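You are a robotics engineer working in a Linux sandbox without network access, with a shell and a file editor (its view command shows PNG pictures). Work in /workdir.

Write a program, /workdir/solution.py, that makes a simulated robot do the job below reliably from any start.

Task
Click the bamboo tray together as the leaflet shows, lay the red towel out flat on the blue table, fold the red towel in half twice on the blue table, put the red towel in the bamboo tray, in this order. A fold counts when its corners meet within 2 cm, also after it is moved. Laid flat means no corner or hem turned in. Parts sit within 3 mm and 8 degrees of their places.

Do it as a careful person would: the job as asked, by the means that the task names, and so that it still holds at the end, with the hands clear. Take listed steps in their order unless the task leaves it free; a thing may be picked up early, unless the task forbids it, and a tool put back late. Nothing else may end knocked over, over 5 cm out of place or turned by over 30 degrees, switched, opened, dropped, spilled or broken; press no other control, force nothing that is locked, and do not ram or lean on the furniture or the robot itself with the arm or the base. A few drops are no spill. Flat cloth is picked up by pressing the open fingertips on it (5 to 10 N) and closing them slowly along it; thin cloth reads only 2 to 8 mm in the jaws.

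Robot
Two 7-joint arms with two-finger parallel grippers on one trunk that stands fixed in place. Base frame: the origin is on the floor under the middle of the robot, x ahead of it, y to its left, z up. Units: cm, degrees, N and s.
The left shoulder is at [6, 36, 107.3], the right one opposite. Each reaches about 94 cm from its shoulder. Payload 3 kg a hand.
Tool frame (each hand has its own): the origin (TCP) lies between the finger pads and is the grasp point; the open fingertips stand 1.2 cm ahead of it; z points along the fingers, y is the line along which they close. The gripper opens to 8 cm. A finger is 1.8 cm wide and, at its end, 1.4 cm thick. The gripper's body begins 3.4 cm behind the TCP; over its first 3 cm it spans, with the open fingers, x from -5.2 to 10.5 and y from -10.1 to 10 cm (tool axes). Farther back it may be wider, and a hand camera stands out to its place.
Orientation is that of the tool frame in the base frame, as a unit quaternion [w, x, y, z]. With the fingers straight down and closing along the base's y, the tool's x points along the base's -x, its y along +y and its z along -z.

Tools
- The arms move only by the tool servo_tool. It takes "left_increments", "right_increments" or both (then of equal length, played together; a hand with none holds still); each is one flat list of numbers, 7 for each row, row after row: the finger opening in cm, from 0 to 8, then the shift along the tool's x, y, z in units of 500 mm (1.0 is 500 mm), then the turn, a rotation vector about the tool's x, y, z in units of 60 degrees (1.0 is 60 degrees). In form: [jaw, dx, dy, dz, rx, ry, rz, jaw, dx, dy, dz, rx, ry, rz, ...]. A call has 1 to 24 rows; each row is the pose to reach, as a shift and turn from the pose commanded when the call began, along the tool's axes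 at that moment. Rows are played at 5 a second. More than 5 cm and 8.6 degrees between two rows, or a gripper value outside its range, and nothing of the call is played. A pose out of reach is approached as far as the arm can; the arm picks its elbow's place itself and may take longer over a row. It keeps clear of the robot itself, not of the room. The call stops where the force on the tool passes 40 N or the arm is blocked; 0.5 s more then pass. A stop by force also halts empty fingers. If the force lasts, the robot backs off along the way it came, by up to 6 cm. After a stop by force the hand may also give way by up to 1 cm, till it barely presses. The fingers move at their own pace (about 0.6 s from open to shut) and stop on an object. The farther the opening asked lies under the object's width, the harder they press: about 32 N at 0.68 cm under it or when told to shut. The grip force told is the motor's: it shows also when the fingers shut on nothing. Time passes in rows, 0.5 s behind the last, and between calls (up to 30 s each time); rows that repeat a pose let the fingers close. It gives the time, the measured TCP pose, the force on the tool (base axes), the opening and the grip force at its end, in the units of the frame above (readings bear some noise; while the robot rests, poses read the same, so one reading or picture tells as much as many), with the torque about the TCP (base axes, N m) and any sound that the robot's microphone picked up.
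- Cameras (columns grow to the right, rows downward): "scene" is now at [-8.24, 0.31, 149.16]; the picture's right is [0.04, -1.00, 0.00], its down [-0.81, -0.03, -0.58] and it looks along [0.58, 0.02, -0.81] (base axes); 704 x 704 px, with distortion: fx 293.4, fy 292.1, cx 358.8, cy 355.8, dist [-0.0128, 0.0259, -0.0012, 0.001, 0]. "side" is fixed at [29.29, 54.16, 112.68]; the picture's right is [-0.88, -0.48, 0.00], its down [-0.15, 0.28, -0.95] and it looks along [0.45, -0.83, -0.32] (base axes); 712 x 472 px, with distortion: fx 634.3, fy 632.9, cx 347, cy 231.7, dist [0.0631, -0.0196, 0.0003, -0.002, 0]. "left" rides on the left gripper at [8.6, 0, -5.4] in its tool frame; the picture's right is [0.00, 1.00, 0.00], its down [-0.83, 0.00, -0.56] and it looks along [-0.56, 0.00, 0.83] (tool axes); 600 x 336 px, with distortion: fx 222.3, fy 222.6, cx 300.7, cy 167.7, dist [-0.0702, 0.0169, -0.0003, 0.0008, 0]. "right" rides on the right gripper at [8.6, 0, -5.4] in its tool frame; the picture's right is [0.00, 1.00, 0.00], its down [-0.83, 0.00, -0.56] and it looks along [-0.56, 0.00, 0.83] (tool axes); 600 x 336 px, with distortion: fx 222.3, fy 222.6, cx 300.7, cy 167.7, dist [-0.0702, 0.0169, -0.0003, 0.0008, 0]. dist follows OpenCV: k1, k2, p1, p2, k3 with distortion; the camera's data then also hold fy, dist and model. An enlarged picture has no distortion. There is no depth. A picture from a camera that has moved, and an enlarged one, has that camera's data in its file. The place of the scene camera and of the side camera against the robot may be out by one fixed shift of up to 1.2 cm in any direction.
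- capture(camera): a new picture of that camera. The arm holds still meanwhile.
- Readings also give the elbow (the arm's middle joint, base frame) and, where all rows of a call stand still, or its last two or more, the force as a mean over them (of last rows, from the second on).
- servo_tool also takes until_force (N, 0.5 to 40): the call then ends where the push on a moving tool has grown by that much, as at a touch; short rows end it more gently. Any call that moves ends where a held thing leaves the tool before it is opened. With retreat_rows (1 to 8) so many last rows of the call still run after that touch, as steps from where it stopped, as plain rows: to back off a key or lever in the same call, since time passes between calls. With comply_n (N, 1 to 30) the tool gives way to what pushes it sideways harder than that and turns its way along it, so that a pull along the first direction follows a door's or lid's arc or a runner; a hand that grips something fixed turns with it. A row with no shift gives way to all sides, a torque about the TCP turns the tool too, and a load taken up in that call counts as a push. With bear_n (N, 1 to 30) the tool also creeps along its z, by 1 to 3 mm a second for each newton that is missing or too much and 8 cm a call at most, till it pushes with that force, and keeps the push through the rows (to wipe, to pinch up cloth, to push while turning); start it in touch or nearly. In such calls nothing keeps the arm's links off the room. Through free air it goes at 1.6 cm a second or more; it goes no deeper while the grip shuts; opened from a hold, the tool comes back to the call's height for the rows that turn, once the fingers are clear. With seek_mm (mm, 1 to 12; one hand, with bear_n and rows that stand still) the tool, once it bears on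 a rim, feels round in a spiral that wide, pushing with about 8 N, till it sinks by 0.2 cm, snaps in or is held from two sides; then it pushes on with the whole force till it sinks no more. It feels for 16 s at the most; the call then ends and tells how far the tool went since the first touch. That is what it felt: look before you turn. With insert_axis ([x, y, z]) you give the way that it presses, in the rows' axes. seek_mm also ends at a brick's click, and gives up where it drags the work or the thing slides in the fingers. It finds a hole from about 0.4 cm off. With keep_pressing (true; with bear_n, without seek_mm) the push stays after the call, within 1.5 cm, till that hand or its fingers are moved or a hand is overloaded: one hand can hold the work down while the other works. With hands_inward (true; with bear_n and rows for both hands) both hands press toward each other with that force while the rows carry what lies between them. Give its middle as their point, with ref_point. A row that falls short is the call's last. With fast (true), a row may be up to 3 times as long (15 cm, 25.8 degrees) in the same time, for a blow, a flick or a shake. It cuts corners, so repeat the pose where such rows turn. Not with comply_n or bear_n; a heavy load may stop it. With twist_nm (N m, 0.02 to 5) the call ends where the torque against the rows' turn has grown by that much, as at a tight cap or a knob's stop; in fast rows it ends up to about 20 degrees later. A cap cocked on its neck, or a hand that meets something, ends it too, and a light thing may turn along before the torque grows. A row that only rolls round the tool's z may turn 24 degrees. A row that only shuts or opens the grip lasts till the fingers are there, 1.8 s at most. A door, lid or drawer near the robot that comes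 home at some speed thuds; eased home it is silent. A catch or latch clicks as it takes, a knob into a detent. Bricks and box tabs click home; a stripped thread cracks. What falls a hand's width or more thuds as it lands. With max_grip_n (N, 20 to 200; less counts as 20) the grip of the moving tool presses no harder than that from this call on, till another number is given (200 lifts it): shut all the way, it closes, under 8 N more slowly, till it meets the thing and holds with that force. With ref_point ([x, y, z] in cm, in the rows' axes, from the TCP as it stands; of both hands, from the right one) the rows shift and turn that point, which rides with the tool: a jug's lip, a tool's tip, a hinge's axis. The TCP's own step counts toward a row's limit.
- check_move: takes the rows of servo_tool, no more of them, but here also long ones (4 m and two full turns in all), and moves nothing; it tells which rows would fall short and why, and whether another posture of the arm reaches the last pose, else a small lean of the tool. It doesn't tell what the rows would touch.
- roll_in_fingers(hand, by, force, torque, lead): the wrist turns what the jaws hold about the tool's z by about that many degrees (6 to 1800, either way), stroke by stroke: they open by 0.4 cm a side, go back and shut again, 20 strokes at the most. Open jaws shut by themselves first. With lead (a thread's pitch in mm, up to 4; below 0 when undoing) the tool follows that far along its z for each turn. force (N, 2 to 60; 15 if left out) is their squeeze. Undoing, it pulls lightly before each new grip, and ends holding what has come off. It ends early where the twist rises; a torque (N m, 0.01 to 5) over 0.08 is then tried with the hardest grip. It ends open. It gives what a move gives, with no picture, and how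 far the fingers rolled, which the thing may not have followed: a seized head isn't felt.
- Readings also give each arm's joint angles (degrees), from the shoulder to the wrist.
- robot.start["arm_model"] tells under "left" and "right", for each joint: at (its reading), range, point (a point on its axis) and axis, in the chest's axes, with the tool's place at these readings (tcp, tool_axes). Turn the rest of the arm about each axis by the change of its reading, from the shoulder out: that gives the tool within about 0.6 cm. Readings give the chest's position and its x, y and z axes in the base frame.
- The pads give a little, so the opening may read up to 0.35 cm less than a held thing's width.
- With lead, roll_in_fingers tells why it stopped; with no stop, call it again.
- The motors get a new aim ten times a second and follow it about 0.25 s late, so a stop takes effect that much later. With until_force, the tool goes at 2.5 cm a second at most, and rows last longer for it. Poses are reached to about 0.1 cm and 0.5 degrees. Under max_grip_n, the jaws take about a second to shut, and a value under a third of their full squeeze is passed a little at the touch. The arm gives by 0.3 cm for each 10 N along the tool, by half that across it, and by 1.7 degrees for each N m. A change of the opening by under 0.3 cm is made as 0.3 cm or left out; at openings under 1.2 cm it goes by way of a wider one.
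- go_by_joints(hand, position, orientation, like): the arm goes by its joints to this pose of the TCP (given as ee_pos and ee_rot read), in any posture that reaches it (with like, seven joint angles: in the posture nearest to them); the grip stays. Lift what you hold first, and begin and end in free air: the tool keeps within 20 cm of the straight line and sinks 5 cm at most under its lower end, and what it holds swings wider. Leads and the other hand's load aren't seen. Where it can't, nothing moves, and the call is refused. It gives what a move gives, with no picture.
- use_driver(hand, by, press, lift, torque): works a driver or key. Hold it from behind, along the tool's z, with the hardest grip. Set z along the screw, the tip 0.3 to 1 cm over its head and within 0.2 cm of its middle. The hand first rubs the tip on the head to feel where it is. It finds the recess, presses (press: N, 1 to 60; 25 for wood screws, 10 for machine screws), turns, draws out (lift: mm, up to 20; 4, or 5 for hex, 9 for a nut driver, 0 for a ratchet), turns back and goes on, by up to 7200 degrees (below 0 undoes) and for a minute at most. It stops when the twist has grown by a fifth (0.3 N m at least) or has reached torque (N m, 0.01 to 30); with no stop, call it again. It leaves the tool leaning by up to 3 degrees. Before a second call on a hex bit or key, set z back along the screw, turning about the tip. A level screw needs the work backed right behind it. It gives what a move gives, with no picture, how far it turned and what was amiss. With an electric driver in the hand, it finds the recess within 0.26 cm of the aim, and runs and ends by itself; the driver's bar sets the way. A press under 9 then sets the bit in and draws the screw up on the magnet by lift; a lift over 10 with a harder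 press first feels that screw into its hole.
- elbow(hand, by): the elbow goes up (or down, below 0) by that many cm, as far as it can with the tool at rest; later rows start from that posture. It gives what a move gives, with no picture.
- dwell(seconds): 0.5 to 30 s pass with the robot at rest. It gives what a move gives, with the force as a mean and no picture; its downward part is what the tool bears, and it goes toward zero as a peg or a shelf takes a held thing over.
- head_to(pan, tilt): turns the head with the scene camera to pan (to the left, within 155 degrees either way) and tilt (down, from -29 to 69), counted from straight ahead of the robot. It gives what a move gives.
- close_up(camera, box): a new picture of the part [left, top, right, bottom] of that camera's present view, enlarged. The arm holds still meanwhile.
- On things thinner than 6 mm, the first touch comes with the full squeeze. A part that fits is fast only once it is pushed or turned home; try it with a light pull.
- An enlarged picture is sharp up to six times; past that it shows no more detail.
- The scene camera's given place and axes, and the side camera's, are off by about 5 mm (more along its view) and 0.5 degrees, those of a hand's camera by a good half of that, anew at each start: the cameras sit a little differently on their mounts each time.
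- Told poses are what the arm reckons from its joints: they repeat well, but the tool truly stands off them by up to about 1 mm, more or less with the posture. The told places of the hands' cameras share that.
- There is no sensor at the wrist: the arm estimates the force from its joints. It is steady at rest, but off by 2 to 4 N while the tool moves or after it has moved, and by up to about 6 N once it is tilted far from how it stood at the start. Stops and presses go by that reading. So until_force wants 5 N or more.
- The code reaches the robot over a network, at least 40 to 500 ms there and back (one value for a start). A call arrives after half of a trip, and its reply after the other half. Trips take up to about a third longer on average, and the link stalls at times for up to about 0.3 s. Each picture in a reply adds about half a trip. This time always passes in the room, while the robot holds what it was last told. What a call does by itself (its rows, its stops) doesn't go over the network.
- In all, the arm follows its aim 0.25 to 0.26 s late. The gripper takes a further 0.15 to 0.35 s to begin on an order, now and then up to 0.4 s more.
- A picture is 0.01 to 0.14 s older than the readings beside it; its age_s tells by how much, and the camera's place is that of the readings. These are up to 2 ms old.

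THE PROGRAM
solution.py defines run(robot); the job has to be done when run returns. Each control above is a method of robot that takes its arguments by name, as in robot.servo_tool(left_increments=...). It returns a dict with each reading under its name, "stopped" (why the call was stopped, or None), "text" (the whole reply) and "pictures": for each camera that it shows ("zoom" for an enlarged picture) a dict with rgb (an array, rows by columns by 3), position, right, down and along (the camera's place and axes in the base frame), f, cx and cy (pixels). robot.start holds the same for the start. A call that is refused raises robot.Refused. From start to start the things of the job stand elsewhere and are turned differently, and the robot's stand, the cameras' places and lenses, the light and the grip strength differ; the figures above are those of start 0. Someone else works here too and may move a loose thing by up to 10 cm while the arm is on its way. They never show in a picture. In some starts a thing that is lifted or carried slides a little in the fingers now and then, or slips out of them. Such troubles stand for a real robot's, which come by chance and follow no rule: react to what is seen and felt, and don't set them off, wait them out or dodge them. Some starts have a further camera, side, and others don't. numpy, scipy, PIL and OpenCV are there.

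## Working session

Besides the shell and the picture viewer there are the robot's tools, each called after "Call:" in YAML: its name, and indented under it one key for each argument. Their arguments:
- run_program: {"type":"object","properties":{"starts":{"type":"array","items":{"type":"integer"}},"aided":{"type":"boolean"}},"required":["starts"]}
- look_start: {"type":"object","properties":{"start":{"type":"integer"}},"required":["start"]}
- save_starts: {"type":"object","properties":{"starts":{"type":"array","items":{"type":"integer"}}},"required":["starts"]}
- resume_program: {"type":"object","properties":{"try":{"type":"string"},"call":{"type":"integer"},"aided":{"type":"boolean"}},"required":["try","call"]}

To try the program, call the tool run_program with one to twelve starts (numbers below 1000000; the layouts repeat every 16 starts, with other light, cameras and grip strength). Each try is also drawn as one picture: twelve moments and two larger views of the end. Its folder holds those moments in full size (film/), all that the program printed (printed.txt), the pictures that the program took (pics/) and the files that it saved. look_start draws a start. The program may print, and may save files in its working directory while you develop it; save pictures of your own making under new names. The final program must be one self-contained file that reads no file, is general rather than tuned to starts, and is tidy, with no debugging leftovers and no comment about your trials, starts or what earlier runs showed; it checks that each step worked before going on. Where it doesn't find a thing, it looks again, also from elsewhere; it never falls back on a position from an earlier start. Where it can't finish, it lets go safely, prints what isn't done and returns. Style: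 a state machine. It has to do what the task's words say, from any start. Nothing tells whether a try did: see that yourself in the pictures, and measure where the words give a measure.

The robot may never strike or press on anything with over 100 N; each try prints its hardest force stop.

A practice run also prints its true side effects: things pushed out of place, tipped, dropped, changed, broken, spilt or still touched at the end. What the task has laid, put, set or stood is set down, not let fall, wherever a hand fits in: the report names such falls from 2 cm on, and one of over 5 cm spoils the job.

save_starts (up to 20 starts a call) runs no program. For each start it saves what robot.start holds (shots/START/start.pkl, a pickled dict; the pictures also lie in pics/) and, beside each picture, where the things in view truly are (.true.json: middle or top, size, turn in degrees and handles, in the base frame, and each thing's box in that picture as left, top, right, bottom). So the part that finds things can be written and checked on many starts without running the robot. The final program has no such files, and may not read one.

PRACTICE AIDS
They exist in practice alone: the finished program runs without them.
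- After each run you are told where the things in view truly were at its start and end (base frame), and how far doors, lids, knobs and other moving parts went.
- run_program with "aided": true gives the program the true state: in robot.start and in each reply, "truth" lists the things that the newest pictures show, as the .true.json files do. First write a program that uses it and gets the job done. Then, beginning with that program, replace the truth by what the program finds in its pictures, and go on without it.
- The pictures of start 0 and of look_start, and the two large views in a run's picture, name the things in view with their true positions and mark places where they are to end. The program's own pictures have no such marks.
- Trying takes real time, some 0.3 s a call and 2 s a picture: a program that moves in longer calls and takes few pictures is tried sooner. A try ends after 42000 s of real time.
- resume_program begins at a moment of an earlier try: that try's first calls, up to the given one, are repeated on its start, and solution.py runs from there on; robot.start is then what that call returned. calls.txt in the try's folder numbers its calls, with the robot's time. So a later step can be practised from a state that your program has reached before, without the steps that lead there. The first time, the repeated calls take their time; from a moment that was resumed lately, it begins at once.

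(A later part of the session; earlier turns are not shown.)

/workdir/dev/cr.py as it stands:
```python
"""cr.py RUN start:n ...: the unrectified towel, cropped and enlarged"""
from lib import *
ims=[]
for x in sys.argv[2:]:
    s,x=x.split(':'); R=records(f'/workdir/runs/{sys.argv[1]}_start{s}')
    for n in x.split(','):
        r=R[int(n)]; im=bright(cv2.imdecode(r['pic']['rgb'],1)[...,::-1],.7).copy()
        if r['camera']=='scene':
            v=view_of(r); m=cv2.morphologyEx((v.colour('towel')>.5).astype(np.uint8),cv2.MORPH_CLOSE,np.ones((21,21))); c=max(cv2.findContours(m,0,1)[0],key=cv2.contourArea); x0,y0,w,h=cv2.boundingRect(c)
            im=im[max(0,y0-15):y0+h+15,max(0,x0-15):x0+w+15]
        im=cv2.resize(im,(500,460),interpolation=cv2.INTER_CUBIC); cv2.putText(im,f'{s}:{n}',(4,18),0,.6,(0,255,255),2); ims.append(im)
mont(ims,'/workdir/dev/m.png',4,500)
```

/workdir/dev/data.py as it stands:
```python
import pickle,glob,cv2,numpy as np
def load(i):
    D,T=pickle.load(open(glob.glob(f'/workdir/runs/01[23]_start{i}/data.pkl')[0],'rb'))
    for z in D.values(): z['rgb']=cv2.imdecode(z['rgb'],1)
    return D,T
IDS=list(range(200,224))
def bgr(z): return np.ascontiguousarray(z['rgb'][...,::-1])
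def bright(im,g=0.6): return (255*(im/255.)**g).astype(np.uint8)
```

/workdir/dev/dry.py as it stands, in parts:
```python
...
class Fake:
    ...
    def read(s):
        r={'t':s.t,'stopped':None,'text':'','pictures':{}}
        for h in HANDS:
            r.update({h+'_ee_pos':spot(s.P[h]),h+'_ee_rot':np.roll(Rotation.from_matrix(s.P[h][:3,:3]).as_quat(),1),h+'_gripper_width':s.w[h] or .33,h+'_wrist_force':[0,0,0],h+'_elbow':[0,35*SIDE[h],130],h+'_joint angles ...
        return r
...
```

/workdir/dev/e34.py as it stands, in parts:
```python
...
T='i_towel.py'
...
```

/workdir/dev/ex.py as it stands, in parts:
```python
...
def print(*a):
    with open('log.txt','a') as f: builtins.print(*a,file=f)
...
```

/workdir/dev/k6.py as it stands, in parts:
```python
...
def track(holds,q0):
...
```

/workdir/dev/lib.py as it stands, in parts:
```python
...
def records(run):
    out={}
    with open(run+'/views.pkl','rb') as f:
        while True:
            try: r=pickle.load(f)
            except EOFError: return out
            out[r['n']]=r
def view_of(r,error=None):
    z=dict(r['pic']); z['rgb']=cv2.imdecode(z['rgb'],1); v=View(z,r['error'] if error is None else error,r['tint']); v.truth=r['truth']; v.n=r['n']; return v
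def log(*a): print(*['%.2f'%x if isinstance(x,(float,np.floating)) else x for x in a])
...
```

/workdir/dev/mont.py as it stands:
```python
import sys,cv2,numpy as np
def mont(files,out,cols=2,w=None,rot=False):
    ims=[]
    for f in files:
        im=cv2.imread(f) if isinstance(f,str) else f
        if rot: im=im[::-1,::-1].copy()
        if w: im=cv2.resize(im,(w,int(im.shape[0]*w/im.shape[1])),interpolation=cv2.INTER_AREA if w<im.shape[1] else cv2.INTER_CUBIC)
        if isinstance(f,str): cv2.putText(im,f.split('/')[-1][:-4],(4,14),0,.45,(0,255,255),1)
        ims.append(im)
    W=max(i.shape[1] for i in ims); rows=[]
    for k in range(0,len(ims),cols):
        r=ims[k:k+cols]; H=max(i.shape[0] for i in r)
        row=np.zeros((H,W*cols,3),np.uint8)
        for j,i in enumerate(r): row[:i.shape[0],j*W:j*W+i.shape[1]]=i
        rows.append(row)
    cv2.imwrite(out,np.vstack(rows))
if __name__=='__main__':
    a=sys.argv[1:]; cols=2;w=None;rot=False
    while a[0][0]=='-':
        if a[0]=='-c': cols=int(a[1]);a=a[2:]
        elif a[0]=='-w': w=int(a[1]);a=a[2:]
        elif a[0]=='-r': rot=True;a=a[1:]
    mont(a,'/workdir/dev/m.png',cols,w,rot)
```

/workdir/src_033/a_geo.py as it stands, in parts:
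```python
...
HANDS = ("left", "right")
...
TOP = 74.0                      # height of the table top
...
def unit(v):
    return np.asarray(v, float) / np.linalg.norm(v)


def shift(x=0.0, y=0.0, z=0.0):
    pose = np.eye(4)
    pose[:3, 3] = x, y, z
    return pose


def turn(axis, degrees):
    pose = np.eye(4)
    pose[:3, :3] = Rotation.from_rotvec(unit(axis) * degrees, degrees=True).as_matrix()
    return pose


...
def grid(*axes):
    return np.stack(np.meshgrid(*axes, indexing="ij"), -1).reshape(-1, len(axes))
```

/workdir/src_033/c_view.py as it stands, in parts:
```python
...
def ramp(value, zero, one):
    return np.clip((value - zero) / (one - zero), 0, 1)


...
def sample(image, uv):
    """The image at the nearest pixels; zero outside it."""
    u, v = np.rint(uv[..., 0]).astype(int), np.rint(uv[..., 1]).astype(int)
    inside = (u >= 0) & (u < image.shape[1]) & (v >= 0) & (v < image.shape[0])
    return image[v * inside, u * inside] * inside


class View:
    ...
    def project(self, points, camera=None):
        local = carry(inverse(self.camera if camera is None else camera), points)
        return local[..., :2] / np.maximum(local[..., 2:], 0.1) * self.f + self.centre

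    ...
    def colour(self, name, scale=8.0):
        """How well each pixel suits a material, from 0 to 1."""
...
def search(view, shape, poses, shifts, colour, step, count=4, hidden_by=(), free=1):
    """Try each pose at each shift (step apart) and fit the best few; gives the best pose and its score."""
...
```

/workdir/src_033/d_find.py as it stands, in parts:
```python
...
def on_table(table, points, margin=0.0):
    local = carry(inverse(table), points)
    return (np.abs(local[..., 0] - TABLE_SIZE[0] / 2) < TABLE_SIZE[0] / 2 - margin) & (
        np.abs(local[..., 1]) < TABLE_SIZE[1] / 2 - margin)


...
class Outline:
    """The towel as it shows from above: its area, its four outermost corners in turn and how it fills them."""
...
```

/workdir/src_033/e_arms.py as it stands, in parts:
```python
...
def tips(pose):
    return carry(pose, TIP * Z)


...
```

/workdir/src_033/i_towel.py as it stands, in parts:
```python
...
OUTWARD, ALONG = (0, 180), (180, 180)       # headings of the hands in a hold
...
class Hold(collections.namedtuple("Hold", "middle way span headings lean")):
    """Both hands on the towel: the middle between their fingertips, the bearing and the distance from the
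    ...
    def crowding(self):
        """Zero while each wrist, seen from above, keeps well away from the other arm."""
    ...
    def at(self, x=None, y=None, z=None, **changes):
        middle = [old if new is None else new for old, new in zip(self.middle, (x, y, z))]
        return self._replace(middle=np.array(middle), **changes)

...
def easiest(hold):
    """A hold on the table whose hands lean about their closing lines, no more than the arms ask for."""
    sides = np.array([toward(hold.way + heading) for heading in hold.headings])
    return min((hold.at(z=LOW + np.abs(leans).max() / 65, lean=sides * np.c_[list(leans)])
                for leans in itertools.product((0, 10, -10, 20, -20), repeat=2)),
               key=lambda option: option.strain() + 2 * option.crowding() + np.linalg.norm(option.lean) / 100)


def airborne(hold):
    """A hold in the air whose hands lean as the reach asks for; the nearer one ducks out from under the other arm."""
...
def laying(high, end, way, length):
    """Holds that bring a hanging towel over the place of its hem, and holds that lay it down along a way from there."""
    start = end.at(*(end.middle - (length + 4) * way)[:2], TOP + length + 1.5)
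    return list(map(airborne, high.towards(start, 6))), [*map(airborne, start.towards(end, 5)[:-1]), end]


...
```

```bash
cd /workdir/dev; cat > bw.py <<'E'
from lib import *
import re
class P:
    def bare(s,p,m): return on_table(s.table,p,m)&(p[...,0]<s.front+41)
out={}
for d in sorted(sum((glob.glob(f'/workdir/runs/{r}_start*') for r in ('024','027','030','031','032','033')),[])):
    L=open(d+'/log.txt').read()
    ns=[int(n) for n,a in re.findall(r'towel (\d+) (\S+) \[',L) if float(a)>.96]
    if not ns: continue
    R=records(d); p=P(); m=re.search(r'table \S+ \[\s*(\S+)\s+(\S+)',L); p.front=float(m[1]); p.table=shift(p.front,float(m[2]),TOP)
    for n in ns[-2:]:
        r=R[n]; t=[t for t in r['truth'] if t['name']=='red towel']
        if not t: continue
        A=np.array(t[0]['own_corners']); o=Outline(view_of(r),p)
        face=np.sign(np.cross(A[1]-A[0],A[3]-A[0])[2]); sg=np.sign((A[2]+A[3]-A[0]-A[1])[1])
        e=np.roll(o.corners,-1,0)-o.corners; u=unit(e[o.first]-e[o.first+2]); u*=np.sign(u[1]); w=np.cross(u,Z)
        c=o.cloth-o.cloth.mean(0); a,b=c@u,c@w
        bl=a[abs(b)<6].mean()-(a[b>13].mean()+a[b<-13].mean())/2; bs=b[abs(a)<8].mean()-(b[a>17].mean()+b[a<-17].mean())/2
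        out.setdefault((face,sg),[]).append((bl,bs,o.area/35.4/49.9))
for k,v in out.items():
    v=np.array(v); print(k,len(v),'mean',v.mean(0),'sd',v.std(0),'min',v.min(0),'max',v.max(0))
E
python3 bw.py
```

```text
(np.float64(1.0), np.float64(1.0)) 37 mean [0.74 0.61 1.01] sd [0.61 0.25 0.02] min [-2.07  0.16  0.97] max [1.24 1.62 1.04]
(np.float64(1.0), np.float64(-1.0)) 11 mean [-0.88 -0.61  0.99] sd [0.6  0.4  0.01] min [-2.54 -1.07  0.97] max [-0.08  0.48  1.01]
(np.float64(-1.0), np.float64(1.0)) 4 mean [ 0.46 -0.59  1.  ] sd [0.18 0.04 0.  ] min [ 0.28 -0.66  1.  ] max [ 0.68 -0.55  1.01]
(np.float64(-1.0), np.float64(-1.0)) 5 mean [-0.46  0.46  1.  ] sd [0.66 0.17 0.02] min [-1.42  0.25  0.98] max [0.3  0.71 1.02]
```

```bash
cd /workdir/dev; sed -n '1,/^for front/p' k6.py | sed '$d' > k7.py; cat >> k7.py <<'E'
for front in (30.3,35.3,40.3,45.3):
  lean=37+8*ramp(front,30.5,35); middle=.73*front-21
  print('front',front,'middle',round(middle,1))
  for dy in (-1,3,7,11):
        h=Hold(np.array([front-2.5,middle+dy,TOP-3])+turn(Y,-lean)[:3,0]*3.25,90,20,OUTWARD,-lean*X)
        hs=[h]*4+[h.at(front-4.5,z=TOP+36,lean=0*X),h.at(front+28.7,z=TOP+14,lean=-10*X),h.at(front+5,z=TOP+2,lean=-38*X)]
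        t=track(hs[:4],([25, 0, 12, 160, -120, 30, 63], [8, 20, 40, 140, -103, 45, 46])); t2=track(hs[3:],[t[k][2] for k in HANDS])
        print('  scoop',dy,[(v[:2],v[3]) for v in t.values()],[(v[:2],v[3]) for v in t2.values()],t['right'][2])
  for c in (2,4,6):
    hold=Hold(np.array([front+19.3,middle+5,TOP+1]),0,31,ALONG,-19*X)
    def over(along,z,l): 
        y=c-along; return hold.at(front+20.3,middle+y,TOP+z,lean=-l*X-0.64*y*Y)
    for name,hs in (('fixed',[over(22,26.5,26),over(8,18.5,22),over(-10.5,1,19),over(-16,2.5,19),over(-16,14,19)]),):
        hs=[hold]*4+[hold.at(z=TOP+26.5)]+hs
        t=track(hs[:4],([0,17,0,106,0,57,0],[-40,-10,0,140,0,60,-30])); t2=track(hs[3:],[t[k][2] for k in HANDS])
        print('  mirrored',c,[(v[:2],v[3]) for v in t2.values()],'crowd',np.round([h.crowding()*100 for h in hs[4:]]))
E
python3 k7.py
```

```text
front 30.3 middle 1.1
  scoop -1 [((None, 20), 33), ((None, 19), 33)] [((None, 2), 56), ((None, 2), 56)] [10, 29, 39, 155, -122, 50, 72]
  scoop 3 [((None, 15), 30), ((None, 24), 36)] [((1, 0), 54), ((None, 7), 58)] [14, 32, 40, 150, -117, 51, 69]
  scoop 7 [((None, 11), 27), ((None, 29), 40)] [((1, 0), 52), ((None, 14), 60)] [17, 35, 41, 145, -112, 53, 66]
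  scoop 11 [((None, 8), 24), ((None, 34), 43)] [((1, 0), 51), ((None, 20), 62)] [20, 38, 41, 140, -108, 54, 63]
  mirrored 2 [((None, 42), 72), ((None, 4), 56)] crowd [23.  7. 14. 31. 38. 38.]
  mirrored 4 [((None, 42), 71), ((None, 6), 58)] crowd [23.  8. 15. 33. 41. 41.]
  mirrored 6 [((None, 42), 70), ((None, 8), 59)] crowd [23.  9. 16. 36. 44. 44.]
front 35.3 middle 4.8
  scoop -1 [((None, 18), 32), ((None, 26), 37)] [((3, 0), 59), ((None, 9), 62)] [14, 33, 37, 148, -122, 58, 71]
  scoop 3 [((None, 14), 29), ((None, 31), 41)] [((1, 0), 57), ((None, 17), 64)] [18, 36, 38, 143, -118, 59, 68]
  scoop 7 [((None, 10), 27), ((None, 36), 44)] [((1, 0), 56), ((None, 24), 66)] [20, 39, 39, 138, -114, 60, 64]
  scoop 11 [((None, 7), 25), ((None, 42), 48)] [((1, 0), 55), ((None, 31), 68)] [23, 42, 40, 132, -111, 62, 61]
  mirrored 2 [((None, 45), 73), ((None, 11), 62)] crowd [32. 11. 20. 40. 49. 49.]
  mirrored 4 [((None, 45), 72), ((None, 12), 63)] crowd [32. 12. 22. 43. 52. 52.]
  mirrored 6 [((None, 45), 72), ((None, 12), 64)] crowd [32. 13. 23. 47. 56. 56.]
front 40.3 middle 8.4
  scoop -1 [((None, 20), 32), ((None, 35), 42)] [((3, 0), 62), ((None, 22), 68)] [14, 36, 35, 139, -121, 55, 64]
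  scoop 3 [((None, 15), 30), ((None, 40), 46)] [((3, 0), 61), ((None, 29), 70)] [17, 40, 36, 134, -117, 56, 61]
  scoop 7 [((None, 7), 28), ((None, 46), 49)] [((1, 0), 60), ((None, 36), 72)] [20, 43, 37, 128, -114, 58, 58]
  scoop 11 [((0, 0), 27), ((None, 52), 52)] [((0, 0), 60), ((None, 42), 75)] [24, 46, 37, 122, -110, 59, 54]
  mirrored 2 [((None, 48), 75), ((None, 18), 67)] crowd [42. 16. 27. 51. 60. 60.]
  mirrored 4 [((None, 48), 74), ((None, 18), 68)] crowd [42. 17. 29. 54. 64. 64.]
  mirrored 6 [((None, 48), 73), ((None, 18), 70)] crowd [42. 19. 31. 58. 68. 68.]
front 45.3 middle 12.1
  scoop -1 [((None, 13), 33), ((None, 44), 48)] [((3, 0), 66), ((None, 35), 74)] [14, 41, 34, 129, -119, 53, 57]
  scoop 3 [((None, 6), 32), ((None, 48), 51)] [((3, 0), 65), ((None, 39), 76)] [18, 44, 35, 124, -116, 54, 54]
  scoop 7 [((0, 0), 31), ((None, 51), 54)] [((0, 0), 65), ((None, 33), 78)] [21, 48, 35, 118, -112, 56, 51]
  scoop 11 [((0, 0), 30), ((None, 47), 57)] [((0, 0), 64), ((2, 20), 81)] [25, 51, 35, 111, -109, 57, 47]
  mirrored 2 [((None, 43), 77), ((None, 23), 73)] crowd [52. 22. 35. 62. 71. 71.]
  mirrored 4 [((None, 43), 77), ((None, 23), 74)] crowd [52. 23. 38. 65. 75. 75.]
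  mirrored 6 [((None, 43), 76), ((None, 23), 75)] crowd [52. 25. 40. 69. 79. 79.]
```

```bash
cd /workdir/dev; sed -n '1,/^for front/p' k6.py | sed '$d' > k8.py; cat >> k8.py <<'E'
for front in (35.3,40.3):
    lean=45; middle=.73*front-21; span=30.8
    h=Hold(np.array([front-2.5,2,TOP-3])+turn(Y,-lean)[:3,0]*3.25,90,span,OUTWARD,-lean*X)
    high=airborne(h.at(52,2.5,TOP+50)); up=[h,h,h.at(48,z=TOP+20,lean=-15*X),high]
    across = high.at(front + 19.3, z=TOP + 1.2, way=0)
    manners = [(airborne(across.at(y=y)), Y) for y in (33,)]
    manners += [(easiest(across.at(y=y)), -Y) for y in (-3, -5.5,-8,-11)]+[(airborne(across.at(y=y)), -Y) for y in (-8,-11,-14)]
    for end,way in manners:
        there,down=laying(high,end,way,47.4); beyond=end.at(*(end.middle+3.5*way))
        print('   ',end.middle,way,[(v[:2],v[3]) for v in track(up+there+down+[beyond],(L,R)).values()],'lean start',there[-1].lean[:,:2].ravel(),'end',end.lean[:,:2].ravel(),'crowd',round(max(h.crowding() for h in there+down),2))
E
python3 k8.py; grep -h "  lay " ../runs/033_start*/log.txt | cut -c1-150;  grep -h "check" ../runs/033_start3{08,10,11,13,14,15,17}/log.txt | grep -v "==" | cut -c1-220 | head
```

```text
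    [55. 33. 75.] [0. 1. 0.] [((None, 15), 71), ((None, 10), 73)] lean start [-44.  38. -44. -50.] end [ -0.   0.   0. -21.] crowd 0.47
    [55. -3. 75.] [-0. -1. -0.] [((None, 15), 74), ((None, 18), 79)] lean start [-14.  -3. -14. -50.] end [-10.  -0. -20.   0.] crowd 0.45
    [55. -6. 75.] [-0. -1. -0.] [((None, 15), 73), ((None, 18), 77)] lean start [-12.  -2. -12. -50.] end [-20.  -0. -20.   0.] crowd 0.39
    [55. -8. 75.] [-0. -1. -0.] [((None, 15), 75), ((None, 14), 75)] lean start [-12.  -1. -12. -50.] end [-20.  -0. -20.   0.] crowd 0.33
    [ 55. -11.  75.] [-0. -1. -0.] [((None, 15), 77), ((None, 4), 73)] lean start [-10.  -1. -10. -50.] end [-20.  -0. -20.   0.] crowd 0.27
    [55. -8. 75.] [-0. -1. -0.] [((None, 15), 73), ((14, 0), 75)] lean start [-12.  -1. -12. -50.] end [-16.  11. -16. -21.] crowd 0.33
    [ 55. -11.  75.] [-0. -1. -0.] [((None, 15), 73), ((14, 0), 73)] lean start [-10.  -1. -10. -50.] end [-21.  15. -21. -21.] crowd 0.27
    [ 55. -14.  75.] [-0. -1. -0.] [((None, 15), 73), ((None, 0), 70)] lean start [-10.  -0. -10. -50.] end [-25.  20. -25. -21.] crowd 0.21
    [60. 33. 75.] [0. 1. 0.] [((None, 17), 71), ((None, 15), 76)] lean start [-55.  43. -55. -50.] end [ -0.   0.   0. -21.] crowd 0.48
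    [60. -3. 75.] [-0. -1. -0.] [((None, 15), 76), ((9, 0), 80)] lean start [-24.  -4. -24. -50.] end [-20.  -0. -20.   0.] crowd 0.47
    [60. -6. 75.] [-0. -1. -0.] [((None, 17), 77), ((None, 21), 77)] lean start [-24.  -3. -24. -50.] end [-20.  -0. -20.   0.] crowd 0.41
    [60. -8. 75.] [-0. -1. -0.] [((None, 17), 78), ((None, 17), 76)] lean start [-22.  -2. -22. -50.] end [-20.  -0. -20.   0.] crowd 0.34
    [ 60. -11.  75.] [-0. -1. -0.] [((15, 10), 80), ((None, 11), 73)] lean start [-22.  -1. -22. -50.] end [-20.  -0. -20.   0.] crowd 0.28
    [60. -8. 75.] [-0. -1. -0.] [((None, 17), 73), ((14, 0), 76)] lean start [-22.  -2. -22. -50.] end [-29.  18. -29. -21.] crowd 0.34
    [ 60. -11.  75.] [-0. -1. -0.] [((None, 17), 73), ((14, 0), 73)] lean start [-22.  -1. -22. -50.] end [-33.  23. -33. -21.] crowd 0.28
    [ 60. -14.  75.] [-0. -1. -0.] [((None, 17), 73), ((14, 0), 71)] lean start [-22.  -0. -22. -50.] end [-39.  28. -39. -21.] crowd 0.22
 363.0   lay Hold([54.88 33.   75.2 ] way 0 span 30.2 (0, 180) lean [ -0.   0.   0. -21.]) [0. 1. 0.]
 465.6   lay Hold([54.88 33.   75.2 ] way 0 span 31.0 (0, 180) lean [ -0.   0.   0. -21.]) [0. 1. 0.]
 502.0   lay Hold([59.2 33.  75.2] way 0 span 30.8 (0, 180) lean [ -0.   0.   0. -21.]) [0. 1. 0.]
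 647.7   lay Hold([44.4  10.13 74.7 ] way 90 span 45.4 (0, 180) lean [ 0.  0. -0. -0.]) [-1. -0. -0.]
 430.3   lay Hold([54.78 33.   75.2 ] way 0 span 31.1 (0, 180) lean [ -0.   0.   0. -21.]) [0. 1. 0.]
 366.1   lay Hold([59.68 33.   75.2 ] way 0 span 30.9 (0, 180) lean [ -0.   0.   0. -21.]) [0. 1. 0.]
 385.5   lay Hold([59.59 33.   75.2 ] way 0 span 30.9 (0, 180) lean [ -0.   0.   0. -21.]) [0. 1. 0.]
 494.9   lay Hold([59.68 33.   75.2 ] way 0 span 30.2 (0, 180) lean [ -0.   0.   0. -21.]) [0. 1. 0.]
 568.7     check left hand would fall short: row 4, 5, 6, 7, 8 (row 4: the arm would meet the other arm; short by 2.2 cm and 42.0 degrees; another posture of the arm reaches the last pose)
```

```bash
cd /workdir/dev; grep -h "FINAL" ../runs/033_start*/log.txt | sed 's/GAPS.*//' | cut -c8-150; A=""; for s in 304 305 307 309 311 314 317; do n=$(grep FINAL ../runs/033_start$s/log.txt | awk '{print $3}'); [ -n "$n" ] && A="$A $s:$n"; done; python3 cr.py 033 $A
```

```text
FINAL 60 [ 60.05 -21.28  74.  ] [49.1, -10.0, 74.9, 49.9, -9.8, 74.9, 50.0, -9.8, 74.7, 50.2, -9.7, 75.2] 78.10 0.26 
FINAL 52 [ 49.96 -32.58  74.  ] [39.3, -20.7, 74.9, 39.9, -20.5, 74.9, 40.1, -20.5, 74.7, 39.8, -20.5, 75.1] 78.10 0.26 
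FINAL 72 [ 54.64 -25.88  74.  ] [44.9, -13.9, 75.0, 44.9, -13.7, 74.9, 45.4, -13.8, 74.7, 45.0, -13.6, 75.2] 77.90 0.27 
FINAL 63 [ 50.07 -29.16  74.  ] [39.1, -17.3, 74.9, 40.1, -17.1, 74.9, 40.0, -17.2, 74.7, 40.3, -16.9, 75.2] 77.30 0.26 
FINAL 72 [ 50.   -28.89  74.  ] [39.1, -18.4, 76.4, 40.5, -17.1, 75.0, 40.3, -17.0, 75.3, 39.7, -16.9, 74.7] 78.80 0.26 
FINAL 61 [ 55.02 -25.4   74.  ] [43.9, -15.0, 75.8, 45.4, -13.7, 74.9, 45.3, -13.9, 75.2, 45.1, -13.8, 74.7] 78.80 0.26 
```

View /workdir/dev/m.png

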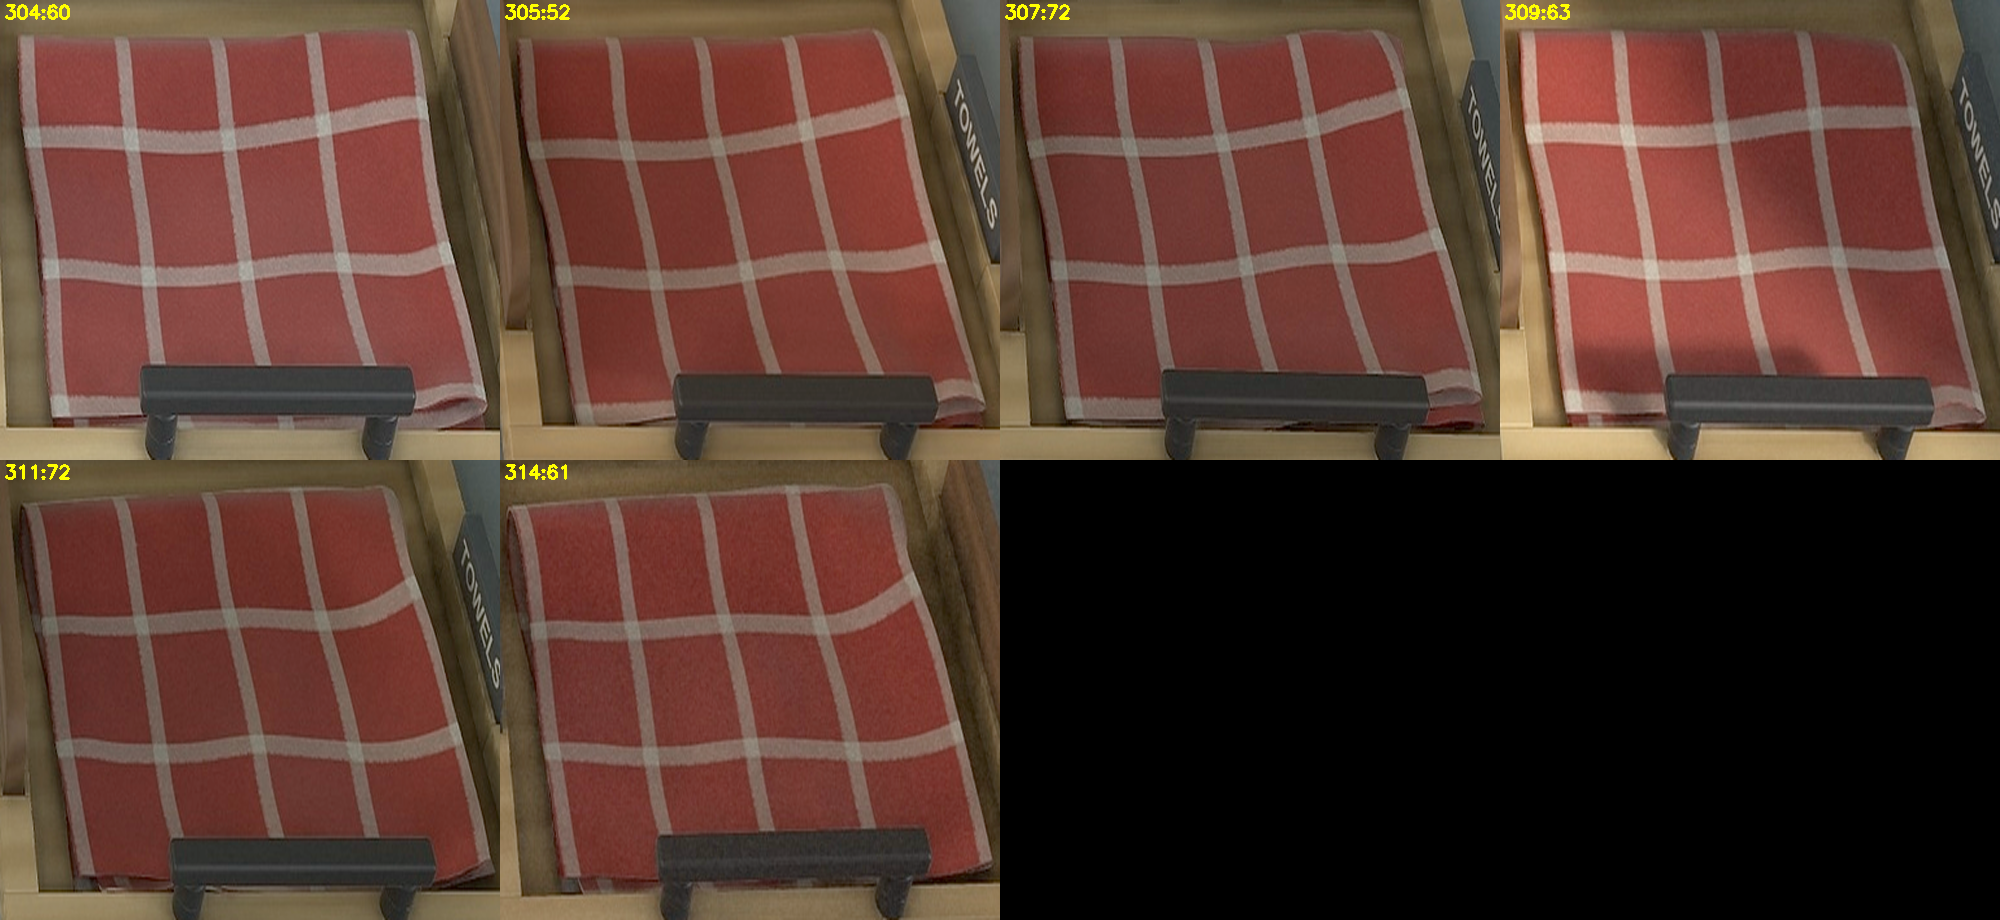

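```bash
cd /workdir/dev; cat > hl.py <<'E'
from lib import *
import re
for d in sorted(glob.glob('/workdir/runs/033_start*')):
    L=open(d+'/log.txt').read().split('\n'); R=None; st=None
    for i,l in enumerate(L):
        if '==' in l: st=l.split()[2]
        if st=='spread' and 'peek' in l:
            R=R or records(d); r=R[int(l.split()[2])]; T=[tips(r['pose'][h]) for h in HANDS]; m=(T[0]+T[1])/2
            if m[2]<110: continue
            v=view_of(r); span=np.linalg.norm(T[0]-T[1])
            ys=m[1]+np.arange(-span/2-5,span/2+5,.5); drops=np.arange(0,52,.5)
            P=grid([m[0]],ys,m[2]-drops).reshape(len(ys),len(drops),3)
            red=sample(v.colour('towel'),v.project(P))>.5
            C=np.array([t for t in r['truth'] if t['name']=='red towel'][0]['own_corners'])
            after=next((x for x in L[i:] if 'towel' in x[:16] or 'TROUBLE' in x),'')
            print(d[-3:],r['n'],'span %.0f'%span,'L',drops[red.sum(0)>=6].max(initial=0),drops[red.sum(0)>=.5*span*2].max(initial=0),'true drops',(m[2]-C[:,2]).round(0),'x',(C[:,0]-m[0]).round(0),'|',after[8:60])
E
python3 hl.py
```

```text
308 37 span 28 L 33.0 29.5 true drops [ 2.  8. 35. 26.] x [-2.  1. -0. -3.] |  towel 38 0.66 [32.51 33.71 34.73 30.21] [1.62 2.5  
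308 45 span 26 L 41.5 40.0 true drops [ 2.  4. 42. 43.] x [-3. -4. -0.  2.] |  towel 46 0.65 [34.07 31.14 36.26 29.51] [1.12 4.   
310 39 span 28 L 32.5 32.0 true drops [-1.  6. 35. 26.] x [-0. -1.  1.  5.] |  towel 40 0.57 [28.13 31.24 35.2  27.27] [8.25 1.88 
310 42 span 28 L 44.5 42.0 true drops [44. 42.  3.  1.] x [ 1.  0. -2. -0.] |  towel 43 0.67 [34.95 31.27 37.05 33.19] [0.56 3.38 
310 54 span 41 L 29.5 28.0 true drops [29.  4.  4. 28.] x [ 1. -2.  0.  2.] |  towel 55 0.86 [47.26 30.54 48.51 28.75] [1.   9.75 
311 47 span 28 L 32.0 29.0 true drops [ 1.  8. 35. 26.] x [-1. -1.  1. -4.] |  towel 48 0.58 [34.21 33.05 32.52 23.33] [ 2.06  2.8
313 44 span 28 L 33.5 32.0 true drops [ 2.  6. 36. 26.] x [-1.  0.  1.  6.] |  towel 45 0.65 [28.5  34.2  35.11 29.51] [17.69  2.2
313 47 span 24 L 44.0 43.0 true drops [43. 43.  3.  4.] x [ 1.  0. -1.  0.] |  towel 48 0.54 [28.03 29.   36.52 30.08] [14.81  2. 
313 50 span 27 L 25.5 24.0 true drops [ 8. 22. 27.  0.] x [2. 5. 4. 2.] |  towel 51 0.33 [36.31 13.51 31.62 18.99] [ 1.12 11.0
313 56 span 32 L 24.5 18.5 true drops [ 7. 20.  1. 27.] x [-1.  5. -1. -0.] |  towel 57 0.39 [26.8  19.26 40.16 22.06] [17.88 14.7
313 60 span 22 L 45.0 43.0 true drops [45. 41. -2. -3.] x [2. 2. 0. 2.] |  towel 61 0.67 [31.04 38.32 27.   39.54] [1.69 2.88 
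313 66 span 24 L 34.5 32.5 true drops [12. 12. 35. 33.] x [-0. -1.  0. -0.] | 
314 37 span 28 L 27.0 26.5 true drops [11.  5. 29. 27.] x [-3.  1.  2.  1.] |  towel 38 0.57 [33.77 27.59 35.   26.02] [3.94 1.94 
315 41 span 28 L 30.0 29.0 true drops [ 0. 12. 31. 27.] x [-5. -1. -0. -0.] |  towel 42 0.62 [34.24 30.83 34.93 28.47] [1.5  1.81 
315 49 span 27 L 39.5 34.0 true drops [40. 35.  8.  3.] x [ 2. -5. -3. -0.] |  towel 50 0.48 [20.25 27.06 32.88 31.61] [2.44 2.   
315 52 span 27 L 27.0 26.0 true drops [ 1. 28. 26.  2.] x [-2.  4.  2. -2.] |  towel 53 0.31 [23.8  17.61 32.1  19.53] [20.12  1.3
315 59 span 28 L 26.0 16.5 true drops [19.  1. 28.  2.] x [ 5.  0.  5. -4.] | 
317 45 span 28 L 35.0 29.0 true drops [ 2.  7. 37. 26.] x [-1. -0.  0. -5.] |  towel 46 0.61 [27.08 36.53 34.43 25.26] [16.    2.5
317 48 span 22 L 41.0 38.0 true drops [38. 43.  2.  1.] x [-3.  1. -3. -3.] |  towel 49 0.56 [31.72 30.92 30.75 27.79] [ 4.75  2.6
319 39 span 28 L 35.5 30.0 true drops [ 4.  6. 38. 26.] x [ 0. -1.  0. -4.] |  towel 40 0.59 [30.99 34.69 33.28 26.03] [2.94 6.75 
```

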